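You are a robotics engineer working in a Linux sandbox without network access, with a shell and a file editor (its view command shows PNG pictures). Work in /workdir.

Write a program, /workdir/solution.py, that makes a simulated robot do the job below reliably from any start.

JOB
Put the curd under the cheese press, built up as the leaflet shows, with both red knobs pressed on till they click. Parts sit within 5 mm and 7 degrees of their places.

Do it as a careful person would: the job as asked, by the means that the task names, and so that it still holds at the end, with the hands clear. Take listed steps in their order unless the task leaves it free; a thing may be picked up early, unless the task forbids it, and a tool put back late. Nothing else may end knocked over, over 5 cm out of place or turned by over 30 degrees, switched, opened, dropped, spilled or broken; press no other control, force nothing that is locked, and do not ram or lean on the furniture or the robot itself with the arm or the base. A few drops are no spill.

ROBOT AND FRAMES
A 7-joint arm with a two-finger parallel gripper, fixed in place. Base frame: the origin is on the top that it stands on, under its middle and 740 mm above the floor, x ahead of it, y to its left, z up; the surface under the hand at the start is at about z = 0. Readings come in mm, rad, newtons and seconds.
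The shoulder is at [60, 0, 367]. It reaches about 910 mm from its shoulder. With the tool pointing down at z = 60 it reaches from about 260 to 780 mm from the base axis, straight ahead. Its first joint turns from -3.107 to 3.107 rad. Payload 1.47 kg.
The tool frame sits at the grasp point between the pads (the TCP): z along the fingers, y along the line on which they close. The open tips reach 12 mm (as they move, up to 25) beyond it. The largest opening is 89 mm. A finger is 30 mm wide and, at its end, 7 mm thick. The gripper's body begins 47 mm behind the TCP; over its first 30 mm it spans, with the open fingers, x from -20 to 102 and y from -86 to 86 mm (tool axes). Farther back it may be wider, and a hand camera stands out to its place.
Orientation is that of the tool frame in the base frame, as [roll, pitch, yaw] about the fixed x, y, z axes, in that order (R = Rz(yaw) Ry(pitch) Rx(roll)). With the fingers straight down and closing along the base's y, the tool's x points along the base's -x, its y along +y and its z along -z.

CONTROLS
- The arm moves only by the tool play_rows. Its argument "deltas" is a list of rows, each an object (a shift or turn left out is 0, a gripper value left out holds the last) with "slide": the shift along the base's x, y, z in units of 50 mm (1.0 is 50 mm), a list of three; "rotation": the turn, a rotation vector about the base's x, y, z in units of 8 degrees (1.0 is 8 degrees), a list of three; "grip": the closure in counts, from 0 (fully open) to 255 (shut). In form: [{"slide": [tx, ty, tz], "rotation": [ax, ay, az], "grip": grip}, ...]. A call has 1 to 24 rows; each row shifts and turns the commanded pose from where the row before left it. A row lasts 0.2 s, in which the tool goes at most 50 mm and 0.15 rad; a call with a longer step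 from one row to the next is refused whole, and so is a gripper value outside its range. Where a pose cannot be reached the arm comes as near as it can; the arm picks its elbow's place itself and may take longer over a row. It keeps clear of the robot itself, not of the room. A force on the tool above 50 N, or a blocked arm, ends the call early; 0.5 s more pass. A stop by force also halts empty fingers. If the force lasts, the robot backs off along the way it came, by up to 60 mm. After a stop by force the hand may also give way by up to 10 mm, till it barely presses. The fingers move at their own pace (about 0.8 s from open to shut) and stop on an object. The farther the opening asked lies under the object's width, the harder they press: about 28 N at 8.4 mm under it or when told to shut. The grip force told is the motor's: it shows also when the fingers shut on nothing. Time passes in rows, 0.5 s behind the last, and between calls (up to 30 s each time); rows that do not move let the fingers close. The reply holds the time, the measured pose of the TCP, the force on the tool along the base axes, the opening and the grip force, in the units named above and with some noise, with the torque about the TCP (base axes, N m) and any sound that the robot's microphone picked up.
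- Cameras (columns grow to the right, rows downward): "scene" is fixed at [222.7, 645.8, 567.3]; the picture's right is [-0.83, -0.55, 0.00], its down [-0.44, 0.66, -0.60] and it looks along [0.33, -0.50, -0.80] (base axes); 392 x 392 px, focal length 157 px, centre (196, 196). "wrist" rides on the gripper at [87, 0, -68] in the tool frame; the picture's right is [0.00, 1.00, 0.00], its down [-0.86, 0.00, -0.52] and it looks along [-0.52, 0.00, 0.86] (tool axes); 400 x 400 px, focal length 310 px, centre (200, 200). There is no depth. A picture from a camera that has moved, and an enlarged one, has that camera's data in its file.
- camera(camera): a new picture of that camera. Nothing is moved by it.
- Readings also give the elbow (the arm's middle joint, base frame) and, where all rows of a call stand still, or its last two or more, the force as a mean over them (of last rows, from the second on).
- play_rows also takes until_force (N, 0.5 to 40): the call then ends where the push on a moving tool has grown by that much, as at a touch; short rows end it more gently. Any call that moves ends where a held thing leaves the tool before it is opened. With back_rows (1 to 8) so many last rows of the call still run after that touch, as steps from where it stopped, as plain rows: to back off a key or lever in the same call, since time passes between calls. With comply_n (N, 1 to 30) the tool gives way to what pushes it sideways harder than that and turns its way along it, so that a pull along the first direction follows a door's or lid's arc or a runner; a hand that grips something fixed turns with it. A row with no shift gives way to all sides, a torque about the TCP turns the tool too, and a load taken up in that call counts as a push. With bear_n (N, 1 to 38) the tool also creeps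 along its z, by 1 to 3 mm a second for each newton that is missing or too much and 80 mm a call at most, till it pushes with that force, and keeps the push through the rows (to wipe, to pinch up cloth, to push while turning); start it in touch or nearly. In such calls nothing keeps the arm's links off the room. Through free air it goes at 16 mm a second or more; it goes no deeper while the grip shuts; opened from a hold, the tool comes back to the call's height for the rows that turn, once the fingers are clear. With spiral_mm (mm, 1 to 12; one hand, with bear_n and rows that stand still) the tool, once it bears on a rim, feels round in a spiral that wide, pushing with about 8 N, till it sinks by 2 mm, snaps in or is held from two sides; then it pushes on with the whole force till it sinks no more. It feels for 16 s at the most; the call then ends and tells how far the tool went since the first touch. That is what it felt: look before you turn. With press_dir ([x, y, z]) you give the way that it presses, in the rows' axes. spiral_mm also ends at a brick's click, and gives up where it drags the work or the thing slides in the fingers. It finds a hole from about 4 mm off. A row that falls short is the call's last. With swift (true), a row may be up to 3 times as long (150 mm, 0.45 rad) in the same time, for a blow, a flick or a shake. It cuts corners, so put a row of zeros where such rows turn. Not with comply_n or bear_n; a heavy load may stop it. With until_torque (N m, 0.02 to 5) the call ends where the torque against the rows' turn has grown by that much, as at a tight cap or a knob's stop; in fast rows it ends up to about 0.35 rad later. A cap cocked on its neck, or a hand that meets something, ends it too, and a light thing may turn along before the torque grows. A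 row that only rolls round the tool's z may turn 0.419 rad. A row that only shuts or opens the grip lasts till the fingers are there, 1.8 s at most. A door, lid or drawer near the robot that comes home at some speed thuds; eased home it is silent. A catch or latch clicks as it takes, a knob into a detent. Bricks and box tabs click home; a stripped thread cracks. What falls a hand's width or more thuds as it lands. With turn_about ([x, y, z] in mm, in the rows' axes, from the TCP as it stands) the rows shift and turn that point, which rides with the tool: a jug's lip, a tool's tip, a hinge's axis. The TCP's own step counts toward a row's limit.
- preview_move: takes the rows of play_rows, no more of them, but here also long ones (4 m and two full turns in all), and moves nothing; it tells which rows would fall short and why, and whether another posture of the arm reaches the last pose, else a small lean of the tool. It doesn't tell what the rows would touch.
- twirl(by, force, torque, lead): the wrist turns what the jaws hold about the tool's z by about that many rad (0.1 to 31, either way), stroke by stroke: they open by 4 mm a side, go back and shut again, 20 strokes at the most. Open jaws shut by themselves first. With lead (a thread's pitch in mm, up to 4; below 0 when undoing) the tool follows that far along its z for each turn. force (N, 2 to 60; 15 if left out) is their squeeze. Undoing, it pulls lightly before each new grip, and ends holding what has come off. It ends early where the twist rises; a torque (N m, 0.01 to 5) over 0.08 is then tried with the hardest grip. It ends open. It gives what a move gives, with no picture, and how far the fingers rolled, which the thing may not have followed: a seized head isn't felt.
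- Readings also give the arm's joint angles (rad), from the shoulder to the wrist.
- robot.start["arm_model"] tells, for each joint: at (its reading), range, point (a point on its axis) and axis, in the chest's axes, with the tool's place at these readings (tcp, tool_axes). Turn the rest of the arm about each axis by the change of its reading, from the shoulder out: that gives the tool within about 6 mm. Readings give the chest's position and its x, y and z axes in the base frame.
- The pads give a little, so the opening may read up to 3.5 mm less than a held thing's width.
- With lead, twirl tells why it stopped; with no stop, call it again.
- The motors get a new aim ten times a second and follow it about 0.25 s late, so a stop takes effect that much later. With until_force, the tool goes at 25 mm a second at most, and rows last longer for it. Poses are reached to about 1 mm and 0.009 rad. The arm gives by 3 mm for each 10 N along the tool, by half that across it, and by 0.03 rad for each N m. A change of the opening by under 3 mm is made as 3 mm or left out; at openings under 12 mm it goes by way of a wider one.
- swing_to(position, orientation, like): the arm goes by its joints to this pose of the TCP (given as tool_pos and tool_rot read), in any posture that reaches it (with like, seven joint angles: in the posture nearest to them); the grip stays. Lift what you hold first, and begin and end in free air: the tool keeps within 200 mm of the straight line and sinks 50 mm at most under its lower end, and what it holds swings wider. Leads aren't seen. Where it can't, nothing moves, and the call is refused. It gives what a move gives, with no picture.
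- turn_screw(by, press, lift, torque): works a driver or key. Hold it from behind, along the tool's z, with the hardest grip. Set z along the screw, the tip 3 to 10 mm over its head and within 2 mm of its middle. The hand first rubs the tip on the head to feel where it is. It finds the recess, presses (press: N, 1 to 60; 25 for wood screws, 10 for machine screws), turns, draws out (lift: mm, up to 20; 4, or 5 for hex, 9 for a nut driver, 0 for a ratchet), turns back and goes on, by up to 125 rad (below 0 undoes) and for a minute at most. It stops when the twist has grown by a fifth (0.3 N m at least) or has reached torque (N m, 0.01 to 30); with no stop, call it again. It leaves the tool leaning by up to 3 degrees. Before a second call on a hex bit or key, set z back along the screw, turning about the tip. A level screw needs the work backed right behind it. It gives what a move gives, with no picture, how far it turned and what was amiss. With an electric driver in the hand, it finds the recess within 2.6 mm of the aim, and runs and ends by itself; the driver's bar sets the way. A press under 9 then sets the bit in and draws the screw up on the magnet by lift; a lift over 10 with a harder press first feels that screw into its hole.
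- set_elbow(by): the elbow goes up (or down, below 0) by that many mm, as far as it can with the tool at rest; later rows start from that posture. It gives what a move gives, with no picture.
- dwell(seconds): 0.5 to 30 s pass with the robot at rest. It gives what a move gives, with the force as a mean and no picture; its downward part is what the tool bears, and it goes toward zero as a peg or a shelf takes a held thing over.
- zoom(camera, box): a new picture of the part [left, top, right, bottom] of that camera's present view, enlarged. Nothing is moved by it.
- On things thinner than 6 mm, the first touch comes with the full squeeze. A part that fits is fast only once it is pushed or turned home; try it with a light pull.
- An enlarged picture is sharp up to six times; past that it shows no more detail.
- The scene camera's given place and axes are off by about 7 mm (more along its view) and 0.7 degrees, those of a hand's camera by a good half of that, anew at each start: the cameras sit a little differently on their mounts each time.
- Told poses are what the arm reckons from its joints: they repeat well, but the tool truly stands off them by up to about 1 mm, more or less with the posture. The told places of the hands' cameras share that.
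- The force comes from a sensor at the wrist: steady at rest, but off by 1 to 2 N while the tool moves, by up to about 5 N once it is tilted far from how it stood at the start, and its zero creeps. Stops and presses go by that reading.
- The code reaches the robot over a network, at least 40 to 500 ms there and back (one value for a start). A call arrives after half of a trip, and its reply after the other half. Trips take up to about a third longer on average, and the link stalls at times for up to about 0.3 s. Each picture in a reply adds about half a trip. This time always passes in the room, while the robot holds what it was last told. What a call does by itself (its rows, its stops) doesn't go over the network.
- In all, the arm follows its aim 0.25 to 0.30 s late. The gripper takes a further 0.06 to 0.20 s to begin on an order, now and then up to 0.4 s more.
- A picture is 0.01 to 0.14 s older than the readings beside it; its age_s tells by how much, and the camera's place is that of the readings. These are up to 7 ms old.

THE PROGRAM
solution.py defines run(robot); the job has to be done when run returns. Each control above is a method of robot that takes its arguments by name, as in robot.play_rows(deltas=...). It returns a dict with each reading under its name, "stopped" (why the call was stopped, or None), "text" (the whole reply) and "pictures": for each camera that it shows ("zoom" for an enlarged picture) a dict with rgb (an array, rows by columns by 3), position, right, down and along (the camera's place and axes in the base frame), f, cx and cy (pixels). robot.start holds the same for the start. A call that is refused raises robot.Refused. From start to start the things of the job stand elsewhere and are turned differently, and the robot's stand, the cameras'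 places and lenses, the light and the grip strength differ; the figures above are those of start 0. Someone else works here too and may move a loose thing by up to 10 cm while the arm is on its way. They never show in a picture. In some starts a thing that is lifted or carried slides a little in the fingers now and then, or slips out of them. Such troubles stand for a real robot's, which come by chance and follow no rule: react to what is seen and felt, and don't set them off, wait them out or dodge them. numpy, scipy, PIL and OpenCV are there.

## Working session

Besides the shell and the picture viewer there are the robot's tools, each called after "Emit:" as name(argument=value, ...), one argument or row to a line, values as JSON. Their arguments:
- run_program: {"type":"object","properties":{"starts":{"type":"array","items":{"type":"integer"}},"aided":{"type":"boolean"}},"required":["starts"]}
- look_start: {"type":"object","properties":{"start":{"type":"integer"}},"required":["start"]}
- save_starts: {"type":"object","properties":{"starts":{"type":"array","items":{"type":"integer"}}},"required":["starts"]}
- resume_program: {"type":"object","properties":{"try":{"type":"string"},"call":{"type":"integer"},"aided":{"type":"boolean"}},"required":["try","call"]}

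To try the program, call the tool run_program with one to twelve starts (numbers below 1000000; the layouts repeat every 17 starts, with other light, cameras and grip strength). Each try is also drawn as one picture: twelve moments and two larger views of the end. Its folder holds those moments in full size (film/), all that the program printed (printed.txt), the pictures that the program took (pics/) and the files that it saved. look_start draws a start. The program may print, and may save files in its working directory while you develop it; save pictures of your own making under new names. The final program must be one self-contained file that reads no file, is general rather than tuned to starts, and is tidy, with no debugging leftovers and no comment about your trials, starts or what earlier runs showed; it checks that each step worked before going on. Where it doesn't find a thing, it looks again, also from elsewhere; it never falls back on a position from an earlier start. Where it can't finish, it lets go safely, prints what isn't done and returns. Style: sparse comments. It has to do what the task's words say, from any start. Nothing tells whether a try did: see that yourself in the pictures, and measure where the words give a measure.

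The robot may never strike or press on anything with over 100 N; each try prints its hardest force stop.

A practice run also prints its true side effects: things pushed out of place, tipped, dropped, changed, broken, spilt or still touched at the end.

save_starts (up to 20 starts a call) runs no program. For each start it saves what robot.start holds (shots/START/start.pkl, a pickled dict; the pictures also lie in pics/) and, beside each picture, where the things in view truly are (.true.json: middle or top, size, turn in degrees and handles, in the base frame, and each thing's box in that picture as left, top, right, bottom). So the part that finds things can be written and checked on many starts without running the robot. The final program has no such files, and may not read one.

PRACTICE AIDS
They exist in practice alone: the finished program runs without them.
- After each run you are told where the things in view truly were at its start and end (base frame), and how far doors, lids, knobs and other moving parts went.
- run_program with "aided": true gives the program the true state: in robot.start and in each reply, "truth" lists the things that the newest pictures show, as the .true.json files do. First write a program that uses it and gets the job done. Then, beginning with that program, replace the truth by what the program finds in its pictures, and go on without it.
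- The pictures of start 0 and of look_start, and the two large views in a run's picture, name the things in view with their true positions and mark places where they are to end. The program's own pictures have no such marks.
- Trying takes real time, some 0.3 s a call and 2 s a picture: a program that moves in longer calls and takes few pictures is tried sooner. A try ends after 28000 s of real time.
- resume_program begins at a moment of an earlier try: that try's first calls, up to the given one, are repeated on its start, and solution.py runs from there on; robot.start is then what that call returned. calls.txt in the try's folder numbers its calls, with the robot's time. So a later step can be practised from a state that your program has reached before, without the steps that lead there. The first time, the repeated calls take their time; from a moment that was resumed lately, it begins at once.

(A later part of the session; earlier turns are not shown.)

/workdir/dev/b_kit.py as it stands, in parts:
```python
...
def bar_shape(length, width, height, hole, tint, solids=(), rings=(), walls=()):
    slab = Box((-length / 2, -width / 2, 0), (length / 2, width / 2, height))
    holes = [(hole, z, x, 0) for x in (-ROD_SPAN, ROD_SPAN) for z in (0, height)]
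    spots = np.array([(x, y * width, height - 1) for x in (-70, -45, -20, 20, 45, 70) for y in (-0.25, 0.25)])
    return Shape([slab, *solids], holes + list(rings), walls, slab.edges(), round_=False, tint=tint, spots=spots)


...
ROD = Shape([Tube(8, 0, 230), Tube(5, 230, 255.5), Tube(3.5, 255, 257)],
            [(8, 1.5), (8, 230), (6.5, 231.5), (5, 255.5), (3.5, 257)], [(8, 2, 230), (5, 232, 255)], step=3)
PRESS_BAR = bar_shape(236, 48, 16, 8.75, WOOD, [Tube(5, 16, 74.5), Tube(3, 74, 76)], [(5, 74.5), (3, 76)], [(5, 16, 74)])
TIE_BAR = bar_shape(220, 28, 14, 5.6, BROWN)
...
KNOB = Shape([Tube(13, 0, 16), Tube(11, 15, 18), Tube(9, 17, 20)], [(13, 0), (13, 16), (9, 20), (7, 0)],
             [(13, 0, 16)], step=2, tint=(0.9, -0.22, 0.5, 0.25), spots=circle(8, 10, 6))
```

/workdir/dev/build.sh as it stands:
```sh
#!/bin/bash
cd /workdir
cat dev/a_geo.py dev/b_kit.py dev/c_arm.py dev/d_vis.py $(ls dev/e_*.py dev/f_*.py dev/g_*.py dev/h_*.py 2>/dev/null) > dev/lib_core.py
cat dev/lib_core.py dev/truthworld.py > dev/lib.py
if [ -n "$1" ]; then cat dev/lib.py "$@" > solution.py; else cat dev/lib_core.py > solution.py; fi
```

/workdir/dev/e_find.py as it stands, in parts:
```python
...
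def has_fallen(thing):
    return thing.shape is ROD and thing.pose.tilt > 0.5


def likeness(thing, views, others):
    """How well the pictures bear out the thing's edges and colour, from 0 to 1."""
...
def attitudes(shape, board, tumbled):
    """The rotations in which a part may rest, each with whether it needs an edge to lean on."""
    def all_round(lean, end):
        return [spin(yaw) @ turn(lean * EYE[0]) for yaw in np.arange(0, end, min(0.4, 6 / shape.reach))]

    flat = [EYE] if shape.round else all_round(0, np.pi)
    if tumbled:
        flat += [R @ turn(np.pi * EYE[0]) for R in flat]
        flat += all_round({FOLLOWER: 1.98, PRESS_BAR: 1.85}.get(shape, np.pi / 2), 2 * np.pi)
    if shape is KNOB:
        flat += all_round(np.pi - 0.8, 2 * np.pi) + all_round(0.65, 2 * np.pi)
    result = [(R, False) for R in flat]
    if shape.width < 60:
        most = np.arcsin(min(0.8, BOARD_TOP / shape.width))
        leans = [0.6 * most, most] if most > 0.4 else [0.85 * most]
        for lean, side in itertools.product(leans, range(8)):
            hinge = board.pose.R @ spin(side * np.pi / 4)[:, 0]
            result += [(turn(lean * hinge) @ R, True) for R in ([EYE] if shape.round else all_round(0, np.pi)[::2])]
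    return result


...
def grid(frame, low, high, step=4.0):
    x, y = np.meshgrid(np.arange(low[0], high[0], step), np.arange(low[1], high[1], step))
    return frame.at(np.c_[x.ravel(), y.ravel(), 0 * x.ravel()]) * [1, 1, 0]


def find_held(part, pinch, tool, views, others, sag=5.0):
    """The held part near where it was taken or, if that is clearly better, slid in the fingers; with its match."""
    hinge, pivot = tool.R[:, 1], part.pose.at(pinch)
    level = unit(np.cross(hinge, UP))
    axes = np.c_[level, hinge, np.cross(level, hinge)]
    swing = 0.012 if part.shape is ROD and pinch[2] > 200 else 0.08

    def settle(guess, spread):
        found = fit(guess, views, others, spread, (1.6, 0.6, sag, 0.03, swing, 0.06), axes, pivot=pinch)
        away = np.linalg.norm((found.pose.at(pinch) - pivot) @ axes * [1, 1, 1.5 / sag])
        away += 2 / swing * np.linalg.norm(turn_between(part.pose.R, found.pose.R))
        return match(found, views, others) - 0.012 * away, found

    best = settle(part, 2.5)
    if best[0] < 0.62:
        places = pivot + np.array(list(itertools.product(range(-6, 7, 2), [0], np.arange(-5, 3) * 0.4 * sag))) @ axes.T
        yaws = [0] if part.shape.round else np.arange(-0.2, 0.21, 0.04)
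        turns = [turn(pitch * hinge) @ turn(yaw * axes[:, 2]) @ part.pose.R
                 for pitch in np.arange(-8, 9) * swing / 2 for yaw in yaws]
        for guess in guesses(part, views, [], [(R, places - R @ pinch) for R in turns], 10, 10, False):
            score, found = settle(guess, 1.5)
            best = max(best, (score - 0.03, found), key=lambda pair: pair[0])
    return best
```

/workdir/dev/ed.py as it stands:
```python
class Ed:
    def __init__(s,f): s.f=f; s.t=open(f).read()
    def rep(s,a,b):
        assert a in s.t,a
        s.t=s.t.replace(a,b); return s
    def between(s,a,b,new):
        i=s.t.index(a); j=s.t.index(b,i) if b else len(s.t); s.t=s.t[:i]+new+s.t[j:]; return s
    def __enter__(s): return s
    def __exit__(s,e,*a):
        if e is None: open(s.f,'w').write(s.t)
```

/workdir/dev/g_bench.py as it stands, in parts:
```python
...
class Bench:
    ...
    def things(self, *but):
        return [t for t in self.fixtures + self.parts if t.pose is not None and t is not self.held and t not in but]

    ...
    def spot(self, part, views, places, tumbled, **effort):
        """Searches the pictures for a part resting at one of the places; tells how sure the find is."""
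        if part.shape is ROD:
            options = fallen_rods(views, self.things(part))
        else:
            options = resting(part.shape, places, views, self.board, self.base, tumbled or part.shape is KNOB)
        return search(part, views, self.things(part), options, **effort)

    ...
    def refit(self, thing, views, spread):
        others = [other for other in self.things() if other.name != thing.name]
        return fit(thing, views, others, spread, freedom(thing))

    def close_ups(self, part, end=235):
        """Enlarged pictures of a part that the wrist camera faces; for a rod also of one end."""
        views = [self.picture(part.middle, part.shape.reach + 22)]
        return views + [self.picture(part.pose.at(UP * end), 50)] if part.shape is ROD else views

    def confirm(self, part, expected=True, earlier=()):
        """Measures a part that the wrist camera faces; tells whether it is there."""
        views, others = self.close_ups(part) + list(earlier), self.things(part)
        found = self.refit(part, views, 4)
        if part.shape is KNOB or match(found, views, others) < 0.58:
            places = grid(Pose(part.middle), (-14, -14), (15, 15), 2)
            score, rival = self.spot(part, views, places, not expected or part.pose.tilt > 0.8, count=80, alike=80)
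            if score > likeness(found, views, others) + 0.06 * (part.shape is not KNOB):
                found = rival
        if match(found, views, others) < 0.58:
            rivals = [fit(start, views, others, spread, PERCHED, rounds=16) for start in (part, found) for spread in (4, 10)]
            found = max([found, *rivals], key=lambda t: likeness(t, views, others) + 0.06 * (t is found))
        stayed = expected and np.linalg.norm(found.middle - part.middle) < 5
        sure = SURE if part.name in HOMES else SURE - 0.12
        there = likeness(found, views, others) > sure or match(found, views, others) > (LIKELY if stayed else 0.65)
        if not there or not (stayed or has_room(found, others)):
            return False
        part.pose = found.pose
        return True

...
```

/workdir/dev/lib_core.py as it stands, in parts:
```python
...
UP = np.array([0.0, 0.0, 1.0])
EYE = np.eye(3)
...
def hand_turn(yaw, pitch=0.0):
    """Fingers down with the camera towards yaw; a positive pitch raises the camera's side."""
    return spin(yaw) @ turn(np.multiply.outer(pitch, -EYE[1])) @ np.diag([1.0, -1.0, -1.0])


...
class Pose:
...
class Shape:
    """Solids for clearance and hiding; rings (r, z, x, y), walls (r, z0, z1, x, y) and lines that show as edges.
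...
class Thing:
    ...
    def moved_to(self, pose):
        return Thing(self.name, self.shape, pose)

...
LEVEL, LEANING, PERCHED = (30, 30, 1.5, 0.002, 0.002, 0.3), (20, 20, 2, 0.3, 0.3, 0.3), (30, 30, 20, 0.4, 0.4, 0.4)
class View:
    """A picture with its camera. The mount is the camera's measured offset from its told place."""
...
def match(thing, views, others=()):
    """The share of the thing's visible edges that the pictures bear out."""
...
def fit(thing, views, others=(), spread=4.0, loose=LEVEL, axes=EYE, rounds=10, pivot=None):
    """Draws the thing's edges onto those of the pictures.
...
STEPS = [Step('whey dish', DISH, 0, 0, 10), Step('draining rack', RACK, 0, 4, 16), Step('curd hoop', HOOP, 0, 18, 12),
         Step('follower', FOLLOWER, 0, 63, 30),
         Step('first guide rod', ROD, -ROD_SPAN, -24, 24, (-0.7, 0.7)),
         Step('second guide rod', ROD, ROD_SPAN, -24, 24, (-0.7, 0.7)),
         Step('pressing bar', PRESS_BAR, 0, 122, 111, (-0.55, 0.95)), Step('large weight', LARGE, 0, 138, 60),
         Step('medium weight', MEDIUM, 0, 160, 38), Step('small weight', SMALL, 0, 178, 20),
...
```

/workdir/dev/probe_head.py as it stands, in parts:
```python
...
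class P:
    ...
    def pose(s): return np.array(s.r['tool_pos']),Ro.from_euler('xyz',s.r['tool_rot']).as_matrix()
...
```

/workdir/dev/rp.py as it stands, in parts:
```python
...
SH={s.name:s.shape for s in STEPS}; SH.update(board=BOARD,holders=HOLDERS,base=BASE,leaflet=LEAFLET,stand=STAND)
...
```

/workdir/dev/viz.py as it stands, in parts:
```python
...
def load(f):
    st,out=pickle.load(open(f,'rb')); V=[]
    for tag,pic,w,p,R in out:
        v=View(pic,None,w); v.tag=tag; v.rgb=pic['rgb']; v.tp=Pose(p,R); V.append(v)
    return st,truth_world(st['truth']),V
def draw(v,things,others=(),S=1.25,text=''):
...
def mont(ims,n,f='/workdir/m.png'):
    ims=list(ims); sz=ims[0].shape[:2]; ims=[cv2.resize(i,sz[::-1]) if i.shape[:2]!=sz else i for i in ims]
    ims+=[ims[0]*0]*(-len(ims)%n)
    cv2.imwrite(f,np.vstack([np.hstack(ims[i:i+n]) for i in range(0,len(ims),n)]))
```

Emit:
run_program(
  starts=[68,70,75,78],
  aided=true,
)

```text
start 68: the program ran to its end; ended at 356 s after 268 calls; force stops 0; side effects: none; picture: runs/025_start68/film.png
truly, at the start (base frame, mm): cheese press base middle [378.0, 384.0, 42.0], turned 90.0 degrees; guide rod middle [312.0, 180.0, 143.0], turned 90.0 degrees; guide rod middle [315.0, 590.0, 143.0], turned 90.0 degrees; whey dish middle [270.0, 74.0, 23.0], turned 80.0 degrees; draining rack middle [574.0, 68.0, 27.0], turned -1.0 degrees; curd hoop middle [409.0, 93.0, 52.0], turned 3.0 degrees; press follower middle [523.0, 292.0, 44.0], turned -105.0 degrees; pressing bar middle [421.0, 719.0, 62.0], turned 180.0 degrees; large iron weight middle [492.0, 628.0, 25.0], turned 90.0 degrees; medium iron weight middle [492.0, 543.0, 23.0], turned 90.0 degrees; small iron weight middle [301.0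, 645.0, 22.0], turned 142.0 degrees; top tie bar middle [569.0, 533.0, 31.0], turned 90.0 degrees; rod end knob middle [328.0, 540.0, 24.0], turned 178.0 degrees; rod end knob middle [515.0, 427.0, 24.0], turned 159.0 degrees; cheese press leaflet middle [132.0, 395.0, 133.0], turned 89.0 degrees
truly, at the end (base frame, mm): cheese press base middle [378.0, 384.0, 42.0], turned 90.0 degrees; guide rod middle [341.0, 221.0, 143.0], turned 87.0 degrees; guide rod middle [315.0, 590.0, 143.0], turned 90.0 degrees; whey dish middle [269.0, 74.0, 23.0], turned 80.0 degrees; draining rack middle [574.0, 68.0, 27.0], turned -1.0 degrees; curd hoop middle [409.0, 93.0, 52.0], turned 3.0 degrees; press follower middle [523.0, 292.0, 44.0], turned -105.0 degrees; pressing bar middle [421.0, 719.0, 62.0], turned 180.0 degrees; large iron weight middle [492.0, 628.0, 25.0], turned 90.0 degrees; medium iron weight middle [492.0, 543.0, 23.0], turned 90.0 degrees; small iron weight middle [301.0, 645.0, 22.0], turned 142.0 degrees; top tie bar middle [569.0, 533.0, 31.0], turned 90.0 degrees; rod end knob middle [328.0, 540.0, 24.0], turned 178.0 degrees; rod end knob middle [515.0, 427.0, 24.0], turned 159.0 degrees; cheese press leaflet middle [132.0, 395.0, 133.0], turned 89.0 degrees; dairy board middle [438.0, 384.0, 17.0], turned 90.0 degrees
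DROP first guide rod f0.54 from [-163.0, 37.0, 84.0] to [([-164.0, 37.0, 143.0], 0), ([205.0, 65.0, 143.0], 0)]
FAILED at 4 SystemError('gave up seeking') ['4:it was not found']
off 332/t14 375/y89 299 203 clicks 0

start 70: the program ran to its end; ended at 601 s after 444 calls; force stops 0; side effects: none; picture: runs/025_start70/film.png
truly, at the start (base frame, mm): cheese press base middle [506.0, -105.0, 42.0], turned 134.0 degrees; guide rod middle [603.0, -297.0, 143.0], turned 134.0 degrees; guide rod middle [317.0, -3.0, 143.0], turned 134.0 degrees; whey dish middle [716.0, -396.0, 24.0], turned -13.0 degrees; draining rack middle [832.0, -273.0, 27.0], turned 121.0 degrees; curd hoop middle [729.0, -136.0, 52.0], turned 138.0 degrees; press follower middle [656.0, -12.0, 44.0], turned 4.0 degrees; pressing bar middle [301.0, 163.0, 62.0], turned -136.0 degrees; large iron weight middle [433.0, 122.0, 25.0], turned -179.0 degrees; medium iron weight middle [355.0, 75.0, 23.0], turned 64.0 degrees; small iron weight middle [591.0, -241.0, 22.0], turned 27.0 degrees; top tie bar middle [537.0, 135.0, 31.0], turned 134.0 degrees; rod end knob middle [279.0, 239.0, 16.0], turned 89.0 degrees; rod end knob middle [577.0, 158.0, 16.0], turned 146.0 degrees; dairy board middle [549.0, -63.0, 17.0], turned 134.0 degrees
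truly, at the end (base frame, mm): cheese press base middle [507.0, -105.0, 42.0], turned 134.0 degrees; guide rod middle [641.0, -44.0, 36.0], turned 21.0 degrees; guide rod middle [317.0, -3.0, 143.0], turned 134.0 degrees; whey dish middle [716.0, -396.0, 24.0], turned -13.0 degrees; draining rack middle [832.0, -273.0, 27.0], turned 121.0 degrees; curd hoop middle [729.0, -136.0, 52.0], turned 138.0 degrees; press follower middle [656.0, -13.0, 44.0], turned 4.0 degrees; pressing bar middle [301.0, 163.0, 62.0], turned -136.0 degrees; large iron weight middle [433.0, 122.0, 25.0], turned -179.0 degrees; medium iron weight middle [355.0, 75.0, 23.0], turned 64.0 degrees; top tie bar middle [544.0, 142.0, 31.0], turned 143.0 degrees; rod end knob middle [279.0, 239.0, 16.0], turned 89.0 degrees; rod end knob middle [577.0, 158.0, 16.0], turned 146.0 degrees; dairy board middle [549.0, -63.0, 17.0], turned 134.0 degrees; cheese press leaflet middle [328.0, -301.0, 133.0], turned 123.0 degrees
DROP first guide rod f0.39 from [-199.0, 60.0, 82.0] to [([-304.0, 158.0, 23.0], 98), ([205.0, 64.0, 143.0], 0)]
FAILED at 4 SystemError('gave up seeking') ['4:the arm fell short of ', '4:it does not sit in its', '4:there is no way to tak']
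off 361 369/y-13 233 205 clicks 0

start 75: the program ran to its end; ended at 314 s after 227 calls; force stops 0; side effects: none; picture: runs/025_start75/film.png
truly, at the start (base frame, mm): cheese press base middle [365.0, -338.0, 42.0], turned 2.0 degrees; guide rod middle [158.0, -281.0, 143.0], turned 2.0 degrees; guide rod middle [568.0, -265.0, 143.0], turned 2.0 degrees; whey dish middle [30.0, -232.0, 20.0], turned 109.0 degrees; draining rack middle [32.0, -412.0, 27.0], turned -39.0 degrees; curd hoop middle [174.0, -425.0, 52.0], turned 2.0 degrees; press follower middle [274.0, -522.0, 44.0], turned -92.0 degrees; pressing bar middle [702.0, -365.0, 62.0], turned 92.0 degrees; large iron weight middle [776.0, -414.0, 20.0], turned -176.0 degrees; medium iron weight middle [530.0, -444.0, 23.0], turned 2.0 degrees; small iron weight middle [445.0, -447.0, 22.0], turned 2.0 degrees; top tie bar middle [523.0, -522.0, 31.0], turned 2.0 degrees; rod end knob middle [554.0, -315.0, 24.0], turned 77.0 degrees; rod end knob middle [593.0, -382.0, 24.0], turned -155.0 degrees; cheese press leaflet middle [480.0, -82.0, 133.0], turned -8.0 degrees; dairy board middle [368.0, -398.0, 17.0], turned 2.0 degrees
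truly, at the end (base frame, mm): cheese press base middle [366.0, -338.0, 42.0], turned 2.0 degrees; guide rod middle [263.0, -341.0, 164.0], turned 45.0 degrees; guide rod middle [460.0, -334.0, 164.0], turned 50.0 degrees; whey dish middle [30.0, -231.0, 20.0], turned 109.0 degrees; draining rack middle [32.0, -412.0, 27.0], turned -39.0 degrees; curd hoop middle [174.0, -425.0, 52.0], turned 2.0 degrees; press follower middle [274.0, -522.0, 44.0], turned -92.0 degrees; pressing bar middle [702.0, -365.0, 62.0], turned 92.0 degrees; large iron weight middle [777.0, -414.0, 20.0], turned -175.0 degrees; medium iron weight middle [530.0, -444.0, 23.0], turned 2.0 degrees; small iron weight middle [445.0, -447.0, 22.0], turned 2.0 degrees; top tie bar middle [523.0, -522.0, 31.0], turned 2.0 degrees; rod end knob middle [554.0, -315.0, 24.0], turned 77.0 degrees; rod end knob middle [593.0, -382.0, 24.0], turned -155.0 degrees; cheese press leaflet middle [480.0, -82.0, 133.0], turned -8.0 degrees; dairy board middle [368.0, -398.0, 17.0], turned 2.0 degrees
DROP first guide rod f0.41 from [-201.0, 61.0, 83.0] to [([-293.0, 148.0, 73.0], 74), ([205.0, 65.0, 143.0], 0)]
DROP second guide rod f0.81 from [102.0, 1.0, 83.0] to [([-103.0, 1.0, 164.0], 4), ([2.0, 1.0, 139.0], 50)]
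FAILED at 6 SystemError('rods done') []
off 356/t11 346/y-41 220 232 8/t4 1 clicks 0

start 78: the program ran to its end; ended at 277 s after 176 calls; force stops 0; side effects: none; picture: runs/025_start78/film.png
truly, at the start (base frame, mm): cheese press base middle [350.0, -369.0, 42.0], turned 88.0 degrees; guide rod middle [278.0, -572.0, 143.0], turned 88.0 degrees; guide rod middle [292.0, -162.0, 143.0], turned 88.0 degrees; whey dish middle [327.0, -745.0, 24.0], turned 44.0 degrees; draining rack middle [552.0, -600.0, 27.0], turned -1.0 degrees; curd hoop middle [382.0, -579.0, 52.0], turned 80.0 degrees; press follower middle [534.0, -403.0, 44.0], turned -42.0 degrees; pressing bar middle [401.0, -35.0, 62.0], turned 178.0 degrees; large iron weight middle [470.0, -128.0, 25.0], turned 88.0 degrees; medium iron weight middle [479.0, -265.0, 23.0], turned -157.0 degrees; small iron weight middle [557.0, -63.0, 22.0], turned 8.0 degrees; top tie bar middle [545.0, -225.0, 31.0], turned 88.0 degrees; rod end knob middle [471.0, 41.0, 13.0], turned 179.0 degrees; rod end knob middle [410.0, -107.0, 24.0], turned -153.0 degrees
truly, at the end (base frame, mm): cheese press base middle [350.0, -369.0, 42.0], turned 88.0 degrees; guide rod middle [309.0, -531.0, 143.0], turned 98.0 degrees; guide rod middle [292.0, -162.0, 143.0], turned 88.0 degrees; whey dish middle [327.0, -745.0, 24.0], turned 44.0 degrees; draining rack middle [552.0, -600.0, 27.0], turned -1.0 degrees; curd hoop middle [382.0, -579.0, 52.0], turned 80.0 degrees; press follower middle [534.0, -403.0, 44.0], turned -42.0 degrees; pressing bar middle [401.0, -35.0, 62.0], turned 178.0 degrees; large iron weight middle [470.0, -128.0, 25.0], turned 88.0 degrees; medium iron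 weight middle [479.0, -265.0, 23.0], turned -157.0 degrees; small iron weight middle [557.0, -63.0, 22.0], turned 8.0 degrees; top tie bar middle [545.0, -225.0, 31.0], turned 88.0 degrees; rod end knob middle [471.0, 41.0, 13.0], turned 179.0 degrees; rod end knob middle [410.0, -107.0, 24.0], turned -153.0 degrees; cheese press leaflet middle [64.0, -369.0, 133.0], turned 92.0 degrees; dairy board middle [410.0, -371.0, 17.0], turned 88.0 degrees
DROP first guide rod f0.50 from [-162.0, 37.0, 85.0] to [([-164.0, 36.0, 143.0], 0), ([205.0, 66.0, 143.0], 0)]
FAILED at 4 SystemError('gave up seeking') ['4:it was not found']
off 379 311/y-89 221 216 clicks 0
```

```bash
cd /workdir; sed -n '2,200p' runs/025_start70/log.txt | grep -v "^ *File\|^    \(r=\|return\|[\^~]\)" | cut -c1-200 | head -70; echo; sed -n '2,200p' runs/025_start75/log.txt | cut -c1-170 | grep -v steer | head -40
```

```text
  90.3   confirm True pic1 like 0.74 err[ 0.4 -0.5 -0.7] tilt 40.8/41
  90.3 survey mount [ 0.5 -3.4 -9.8] [] [('first knob', [138.0, -235.0, 15.0], 38), ('second knob', [404.0, -77.0, 15.0], 41)]
  90.3 PICK first guide rod #50
 101.3   confirm True pic3 like 0.70 err[ 0.1 -0.3 -0. ] tilt 0.0/0
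 106.1   steer 3 [ 0.4 -0.6  0.3] rot [ 0.2 -0.1  0.2]
 111.6   picked #65 direct=True cost 3 pitch 0 aside 0 width 15.6 force [-0.1  0.  -1.4]
 120.4 DROP first guide rod f0.39 from [-199.0, 60.0, 82.0] to [([-304.0, 158.0, 23.0], 98), ([205.0, 64.0, 143.0], 0)]
 120.4   TROUBLE #72 left the tool ['insert', 'carry', 'go', 'check']
 120.4   SEEK first guide rod
 201.9   confirm True pic5 like 0.61 err[-0.  -1.4 -1.9] tilt 98.4/98
 201.9   found first guide rod [ 606.  -434.4   21.1]
 201.9 PICK first guide rod #142
 221.0   confirm True pic7 like 0.39 err[  0.   -6.7 -12.4] tilt 94.5/98
 228.5   confirm True pic9 like 0.47 err[  0.5 -20.7 -18.7] tilt 96.7/98
 234.9   confirm True pic11 like 0.50 err[  0.4 -22.5 -21.1] tilt 96.9/98
 241.8   confirm True pic13 like 0.45 err[  0.4 -24.6 -22.2] tilt 95.7/98
 247.5   steer 1 [-0.5 -0.  -0.1] rot [-0.   0.  -0.2]
 253.0   picked #173 direct=False cost 15 pitch -98 aside 8 width 15.2 force [-0.1  0.2 -1.4]
 277.6   held True pic15 like 0.42 err[ 10.2 -23.6  -9.9] tilt 88.4/93 d [-0.7 -0.5 -8.4] [-0.  -1.7  0. ] guides
 279.0    # 196 play_rows stopped in row 15: touch  F [-0.2, -0.1, -0.9] w 15.2
 285.3   set aside at [ 481.9 -230.8   21.2] 90
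 285.3 PICK first guide rod #198
 294.1   confirm False pic17 like 0.40 err[ 11.  -24.4  -4.1] tilt 90.0/83
 294.1   SEEK first guide rod
 311.2   confirm True pic19 like 0.37 err[-9.9 21.7 -3.7] tilt 95.7/83
 311.2   found first guide rod [370.1 332.7  18.3]
 319.0   confirm True pic21 like 0.64 err[-10.9  22.9  -3. ] tilt 97.4/83
 321.9   steer 1 [-0.5 -0.   0. ] rot [-0.1  0.3 -0.2]
 327.4   picked #234 direct=True cost 16 pitch -38 aside 0 width 15.6 force [ 0.  -0.1 -1. ]
 340.1   held True pic23 like 0.73 err[-0.2 -0.3 25.3] tilt 0.6/179 like 0.72 err[ 0.2 -0.1 -0.4] tilt 0.0/0 d [0.5 0.  0.7] [-0.  -0.4  0. ] guides [-0.3 -0.2 -0.1]
 341.5   held True pic25 like 0.78 err[ 0.1  0.1 24.9] tilt 0.4/180 like 0.73 err[ 0.1 -0.1 -0.4] tilt 0.0/0 d [ 0.1 -0.   0.2] [ 0.  -0.2 -0. ] guides [-0.1  0.  -0. ]
 344.8   steer 3 [-0.5  0.3 -0.6] rot [-0.   0.3  0.1]
 344.8    # 252 play_rows stopped in row 6: touch  F [-0.7, -0.1, 0.8] w 15.6
 347.7   held True pic27 like 0.78 err[-0.1  0.  24. ] tilt 0.4/180 like 0.75 err[ 0.2 -0.1 -0.5] tilt 0.0/0 d [ 0.2 -0.   0.2] [-0.  -0.2  0. ] guides [ 0.1 -0.1 -0. ]
 348.9   held True pic29 like 0.81 err[-0.1  0.6 24.4] tilt 0.6/180 like 0.73 err[ 0.2 -0.2 -0.5] tilt 0.0/0 d [ 0.1 -0.1  0.2] [-0.   0.2  0. ] guides [ 0.  -0.1 -0.1]
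 350.8   steer 1 [0.1 0.3 0.5] rot [ 0.1 -0.2  0.1]
 350.8    # 261 play_rows stopped in row 5: touch  F [-0.4, 0.1, 0.6] w 15.6
 352.5    # 262 play_rows  {'the tool went since the ': [-0.5, -0.2, -0.9]} F [-1.7, -0.5, 6.6] w 15.6
 370.8   TROUBLE #263 the arm fell short of its aim ['fit_part', 'g', 'insert', 'check']
 383.3   held True pic31 like 0.75 err[-9.9 21.  -4.1] tilt 97.1/83 d [-1.1  0.1  0.6] [ 0.  -0.3  0. ] guides
 384.3    # 275 play_rows stopped in row 13: touch  F [-0.2, -0.1, 0.6] w 15.6
 390.3   set aside at [ 289.1 -167.7   35.5] 97
 390.3 PICK first guide rod #277
 392.3   confirm True pic33 like 0.61 err[-10.6  22.7  -6. ] tilt 94.8/84
 396.5   steer 3 [-0.8  0.5 -0.2] rot [0.4 0.4 0.1]
 402.1   picked #288 direct=True cost 20 pitch -38 aside 0 width 15.6 force [ 0.   0.  -1.3]
 416.2   held True pic35 like 0.67 err[-0.1  3.1 26.9] tilt 3.0/178 like 0.71 err[ 0.2 -0.2 -0.6] tilt 0.0/0 d [-0.1  0.  -1. ] [-0.1  2.9  0.1] guides [-0.  0. -0.]
 417.6   held True pic37 like 0.72 err[ 0.2  3.3 23.4] tilt 2.5/178 like 0.71 err[ 0.2 -0.2 -0.5] tilt 0.0/0 d [ 0.1 -0.1 -0.9] [-0.8  2.1  0.6] guides [-0.   0.1  0. ]
 420.4   steer 2 [-0.2  0.   0.9] rot [-0.3 -0.5 -0.1]
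 420.4    # 307 play_rows stopped in row 8: touch  F [-0.3, -0.3, -1.1] w 15.6
 422.5    # 308 play_rows stopped in row 6: touch  F [-0.8, -0.1, 0.3] w 15.6
 425.8   held True pic39 like 0.49 err[  0.4   3.  -22.8] tilt 7.2/176 like 0.76 err[-0.6 -0.2 -0.5] tilt 0.0/0 d [ 4.4  0.4 11.1] [-0.  -7.3  0. ] guides [ 0.2 -0.1  0. ]
 427.8   held True pic41 like 0.44 err[ -0.3   0.3 -23.3] tilt 0.3/169 like 0.75 err[-0.6 -0.1 -0.5] tilt 0.0/0 d [-0.1  0.   0.3] [ 0.1 -0.1 -0.1] guides [0.  0.1 0. ]
 431.4   steer 3 [-0.1 -0.9  0.3] rot [-0.1  0.3 -0. ]
 431.4    # 319 play_rows stopped in row 18: touch  F [-0.5, 0.0, 0.7] w 15.6
 435.6   inserted [ 0.5 -0.  -1.3] [-0.5  0.   0.7]
 435.6    # 320 play_rows  {'heard': 'thud'} F [-0.4, -0.3, 0.1] w 27.6
 438.5   SEEK first guide rod
 506.7   confirm True pic43 like 0.38 err[-0.9  1.3 -5.8] tilt 87.0/90
 506.7   found first guide rod [640.1 -42.7  30.2]
 506.7   offset 343.0 pic45 like 0.38 err[-0.9  1.3 -5.8] tilt 87.0/90 off [  46.3 -139.3 -133.3]
 506.7   TROUBLE #379 it does not sit in its place ['run', 'build', 'fit_part', 'fit_part']
 506.7 PICK first guide rod #379
 524.3   confirm False pic47 like 0.47 err[-0.9  1.3 -5.8] tilt 87.0/90
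 524.3   SEEK first guide rod
 544.3   confirm True pic49 like 0.48 err[0.7 1.4 1.7] tilt 88.4/90
 544.3   found first guide rod [641.7 -42.6  37.7]
 559.2   confirm False pic51 like 0.28 err[0.7 1.4 1.7] tilt 88.4/90
 559.2   SEEK first guide rod
 581.0   confirm True pic53 like 0.50 err[ 0.7 -0.7  0.1] tilt 90.6/90

 119.2   confirm True pic1 like 0.83 err[ 0.8  0.  -0.7] tilt 18.6/19
 119.2 survey mount [-2.  -0.9 -2.5] [] [('whey dish', [-332.0, 119.0, 21.0], 11), ('large weight', [408.0, -92.0, 19.0], 19), ('first knob', [226.0, -53.0, 24.0], 0), ('
 119.2 PICK first guide rod #73
 130.8   confirm True pic3 like 0.74 err[-0.   0.1 -0.5] tilt 0.1/0
 139.7   picked #85 direct=True cost 3 pitch -15 aside 0 width 15.6 force [ 0.1 -0.1 -1.2]
 148.9 DROP first guide rod f0.41 from [-201.0, 61.0, 83.0] to [([-293.0, 148.0, 73.0], 74), ([205.0, 65.0, 143.0], 0)]
 148.9   TROUBLE #92 left the tool ['insert', 'carry', 'go', 'check']
 148.9   SEEK first guide rod
 183.5   confirm True pic5 like 0.57 err[-0.7  1.  -1.6] tilt 74.5/75
 183.5   found first guide rod [  67.3 -205.    70.4]
 183.5 PICK first guide rod #121
 205.9   confirm True pic7 like 0.74 err[-0.4  1.6 -1. ] tilt 75.4/75
 215.1   picked #142 direct=True cost 16 pitch -38 aside 0 width 16.1 force [-0.1 -0.1 -1.3]
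 223.3   held True pic9 like 0.85 err[-1.3  1.3  0.5] tilt 0.6/1 like 0.75 err[ 0.3 -0.2 -0.7] tilt 0.0/0 d [ 0.4 -0.1  0.6] [ 0.3  0.3 -0.3] guides [-0.  -0.2 -0. ]
 224.7   held True pic11 like 0.76 err[-0.8  1.6  0.7] tilt 0.4/2 like 0.68 err[ 0.7 -0.1 -0.7] tilt 0.0/0 d [-0.  -0.2  0.3] [-0.1 -0.2  0.1] guides [ 0.3  0.1 -0. ]
 227.5    # 156 play_rows stopped in row 16: touch  F [0.1, 0.0, -0.1] w 16.1
 231.2   inserted [-0.1 -1.1  1.3] [ 0.1  0.  -0.1]
 234.2   offset 1.3 pic13 like 0.71 err[ 1.3 -1.9 -0.7] tilt 0.6/0 off [ 0.5 -1.2  0. ]
 234.2 PICK second guide rod #160
 241.6   confirm True pic15 like 0.64 err[-0.3 -0.4 -0.4] tilt 0.0/0
 250.6   picked #171 direct=True cost 3 pitch -7 aside 0 width 16.1 force [-0.1  0.  -1.1]
 260.0 DROP second guide rod f0.81 from [102.0, 1.0, 83.0] to [([-103.0, 1.0, 164.0], 4), ([2.0, 1.0, 139.0], 50)]
 260.0   TROUBLE #178 left the tool ['insert', 'carry', 'go', 'check']
 260.0   SEEK second guide rod
 279.7   confirm True pic17 like 0.73 err[-0.  -0.7  0.5] tilt 50.4/50
 279.7   found second guide rod [ 368.  -337.7  139.5]
 279.7 PICK second guide rod #196
 287.6   confirm True pic19 like 0.85 err[ 1.  -0.5 -2.9] tilt 50.0/50
 296.5   picked #208 direct=True cost 6 pitch -38 aside 0 width 15.6 force [ 0.   0.1 -1. ]
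 301.9   held True pic21 like 0.81 err[-2.6 -1.4 -1.8] tilt 1.3/1 like 0.75 err[ 0.6 -0.  -0.7] tilt 0.0/0 d [-0.4 -0.  -1. ] [-0.1  0.9  0.1] guides [-0.1  0.   0. ]
 303.3   held True pic23 like 0.76 err[-2.7 -1.9 -1.2] tilt 0.9/0 like 0.73 err[ 0.7  0.  -0.7] tilt 0.0/0 d [ 0.  -0.1 -0.2] [-0.   0.3  0. ] guides [ 0.1  0.1 -0. ]
 306.7    # 221 play_rows stopped in row 17: touch  F [-0.9, 0.5, 1.1] w 15.6
 310.7   inserted [-1.7 -0.6 -0.8] [-0.9  0.5  1.1]
 313.7   offset 1.2 pic25 like 0.80 err[ 1.2  0.8 -0.7] tilt 0.6/0 off [ 0.6  1.  -0. ]
 313.7 Traceback (most recent call last):
  File "solution.py", line 1903, in run
    try: b.build(); print('done',b.done,CUR.get('tr'))
         ~~~~~~~^^
  File "solution.py", line 1788, in build
    self.fit_part(self.done)
```

```bash
cd /workdir/dev; cat > e1.py <<'E'
from ed import Ed
with Ed('b_kit.py') as e:
    e.rep("PRESS_BAR = bar_shape(","ROD_TIP = Shape(ROD.solids, [(6.5, 231.5), (5, 255.5)], [(5, 232, 255)], step=2)\nPRESS_BAR = bar_shape(")
with Ed('e_find.py') as e:
    e.rep("if shape.width < 60:","if shape.width < 60 and shape is not ROD:")
    e.rep('''def find_held(''','''def find_fallen(rod, views, others):
    """A fallen rod near this pose. It takes views from two sides to tell its height and which end is its tip."""
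    if np.linalg.norm(views[0].camera.p - views[-1].camera.p) < 50:
        return fit(rod, views, others, 3, (3, 3, 0.3, 0.003, 0.003, 0.03))
    poses = [rod.pose @ Pose(UP * (z + slide), R) for z, R in ((0, EYE), (231.5, hand_turn(0))) for slide in range(-24, 25, 8)]
    rivals = [fit(rod.moved_to(pose), views, others, spread, PERCHED) for pose in poses for spread in (1.5, 4)]
    return max(rivals, key=lambda t: match(t, views, others) + match(Thing('tip', ROD_TIP, t.pose), views, others) / 2)


def find_held(''')
with Ed('g_bench.py') as e:
    e.rep("        if part.shape is ROD:\n            options = fallen","        if part.shape is ROD and tumbled:\n            options = fallen")
    e.between("    def confirm(","        stayed = expected",'''    def find_near(self, part, views, expected):
        """The best fit to close-ups of a part that is about where it is thought to be."""
        found, others = self.refit(part, views, 4), self.things(part)
        if part.shape is KNOB or match(found, views, others) < 0.58:
            places = grid(Pose(part.middle), (-14, -14), (15, 15), 2)
            score, rival = self.spot(part, views, places, not expected or part.pose.tilt > 0.8, count=80, alike=80)
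            if score > likeness(found, views, others) + 0.06 * (part.shape is not KNOB):
                found = rival
        if match(found, views, others) < 0.58:
            rivals = [fit(start, views, others, spread, PERCHED, rounds=16) for start in (part, found) for spread in (4, 10)]
            found = max([found, *rivals], key=lambda t: likeness(t, views, others) + 0.06 * (t is found))
        return found

    def confirm(self, part, expected=True, earlier=()):
        """Measures a part that the wrist camera faces; tells whether it is there."""
        views, others = self.close_ups(part) + list(earlier), self.things(part)
        found = find_fallen(part, views, others) if has_fallen(part) else self.find_near(part, views, expected)
''')
E
PYTHONPATH=. python e1.py; ./build.sh dev/z_dev.py dev/z_rod.py; cat > t_rod7.py <<'E'
from rp import *
import time
def allv(run):
    out=[]
    for n,pic,w,m,al,truth,done in pickle.load(open(f'/workdir/runs/{run}/all.pkl','rb')):
        v=View(pic,Pose(*m),w); v.rgb=pic['rgb']; v.n=n; v.truth=truth; v.done=done; v.all=[Thing(a,SH[a],Pose(p,R)) for a,p,R in al]; out.append(v)
    return out
if __name__=='__main__':
  ims=[]
  for run in sys.argv[1:]:
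    V=allv(run); print(run,[(v.n,round(v.f)) for v in V])
    for i in range(len(V)-3):
        g=V[i:i+4]; name=STEPS[g[0].done].name; r=[t for t in g[0].all if t.name==name]; r2=[t for t in g[3].all if t.name==name]
        if g[1].n==g[0].n+1 and g[3].n==g[2].n+1 and r and r2 and np.allclose(r[0].pose.p,r2[0].pose.p) and has_fallen(r[0]):
            O=[t for t in g[0].all if t.name!=name]; t0=time.time(); f=find_fallen(r[0],g,O)
            t=min([t for t in g[3].truth if 'guide rod' in t['name']] or [dict(centre=[0,0,0],tilt=-1)],key=lambda t:np.linalg.norm(f.middle-t['centre']))
            print(g[0].n,round(time.time()-t0,1),'before',r[0].middle-t['centre'],round(np.degrees(r[0].pose.tilt)),'after',f.middle-t['centre'],round(np.degrees(f.pose.tilt)),'/',t['tilt'],round(likeness(f,g,O),2),round(match(f,g,O),2),round(match(Thing('',ROD_TIP,f.pose),g,O),2))
            ims+=[draw(v,[f],O,S=300/v.size,text=str(v.n)) for v in g]
  mont(ims[:24],4)
E
python t_rod7.py 025_start70 025_start75
```

```text
025_start70 [(76, 310), (80, 310), (87, 310), (90, 310), (93, 310), (96, 310), (99, 310), (102, 310), (105, 310), (108, 310), (111, 310), (114, 310), (123, 310), (126, 310), (131, 382), (132, 1239), (141, 380), (142, 1087), (152, 329), (153, 1318), (157, 310), (158, 1126), (162, 310), (163, 1126), (167, 319), (168, 1239), (193, 310), (194, 348), (206, 310), (207, 584), (213, 310), (216, 382), (217, 1264), (222, 382), (223, 1068), (228, 310), (229, 645), (243, 310), (244, 704), (246, 310), (247, 712), (254, 310), (255, 712), (257, 310), (258, 712), (272, 310), (273, 712), (280, 310), (281, 652), (299, 310), (300, 704), (302, 310), (303, 681), (310, 310), (311, 666), (313, 310), (314, 746), (322, 310), (323, 652), (329, 310)]
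131 0.9 before [1.25 1.58 1.64] 97 after [-0.05 -1.45 -1.9 ] 98 / 98 0.69 0.4 0.46
216 0.8 before [ 11.17 -31.72 -18.64] 88 after [ 1.74 -3.61 -3.83] 85 / 83 0.72 0.44 0.3
025_start75 [(95, 310), (105, 310), (110, 373), (111, 1318), (120, 373), (121, 983), (136, 310), (137, 607), (148, 310), (149, 666), (151, 310), (152, 666), (159, 310), (160, 613), (165, 346), (166, 712), (182, 310), (186, 310), (189, 375), (190, 983), (195, 375), (196, 860), (201, 310), (202, 534), (212, 310), (213, 590), (215, 310), (216, 584), (224, 310), (225, 543)]
110 0.9 before [-0.82  1.05  2.61] 74 after [-0.75  1.   -1.58] 74 / 75 0.72 0.51 0.42
189 1.1 before [-4.1  -0.71 -0.84] 54 after [-0.04 -0.65  0.45] 50 / 50 0.81 0.64 0.45
```

View /workdir/m.png

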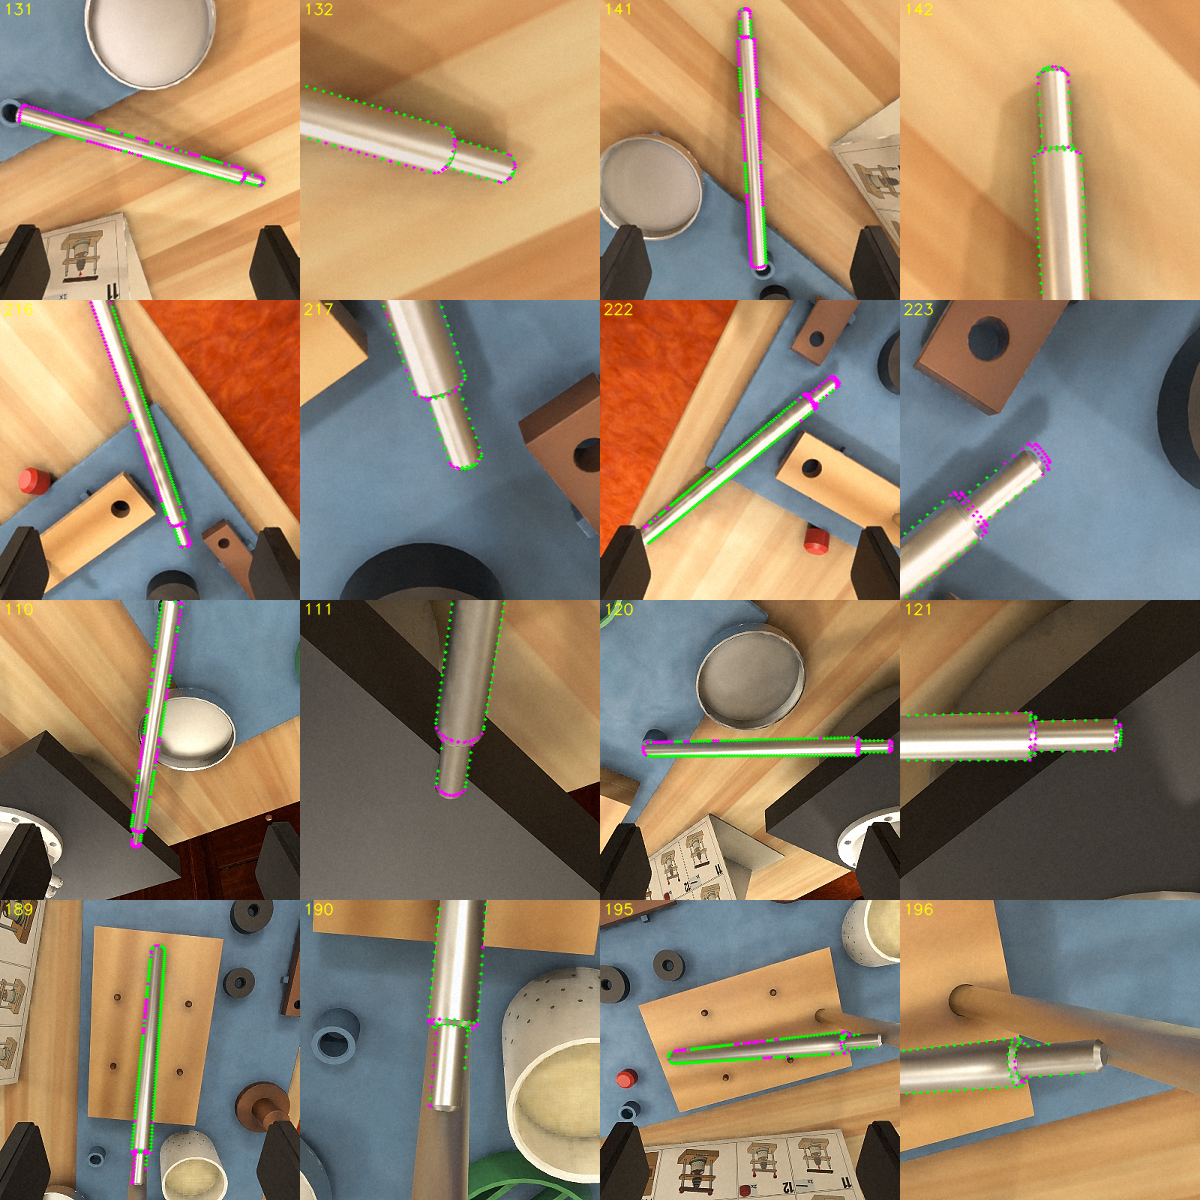

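```bash
cd /workdir/dev; cat > e1.py <<'E'
from ed import Ed
with Ed('e_find.py') as e:
    e.between("    poses = [rod.pose @ Pose(UP * (z + slide)","def find_held(",'''    moves = [Pose(UP * (z + slide), R) for z, R in ((0, EYE), (231.5, hand_turn(0))) for slide in range(-24, 25, 6)]
    for _ in range(2):
        rivals = [fit(rod.moved_to(rod.pose @ move), views, others, spread, PERCHED) for move in moves for spread in (1.5, 4)]
        rod = max(rivals, key=lambda t: match(t, views, others) + match(Thing('tip', ROD_TIP, t.pose), views, others) / 2)
    return rod


''')
E
PYTHONPATH=. python e1.py; ./build.sh dev/z_dev.py dev/z_rod.py; python t_rod7.py 025_start70 025_start75 | grep before
```

```text
131 2.5 before [1.25 1.58 1.64] 97 after [-0.07 -1.44 -1.99] 98 / 98 0.69 0.4 0.46
216 2.3 before [ 11.17 -31.72 -18.64] 88 after [ 0.82 -0.78 -0.42] 84 / 83 0.74 0.49 0.37
110 2.6 before [-0.82  1.05  2.61] 74 after [-2.14  2.2  -1.09] 75 / 75 0.73 0.53 0.47
189 3.0 before [-4.1  -0.71 -0.84] 54 after [-0.03 -0.65  0.45] 50 / 50 0.81 0.64 0.45
```

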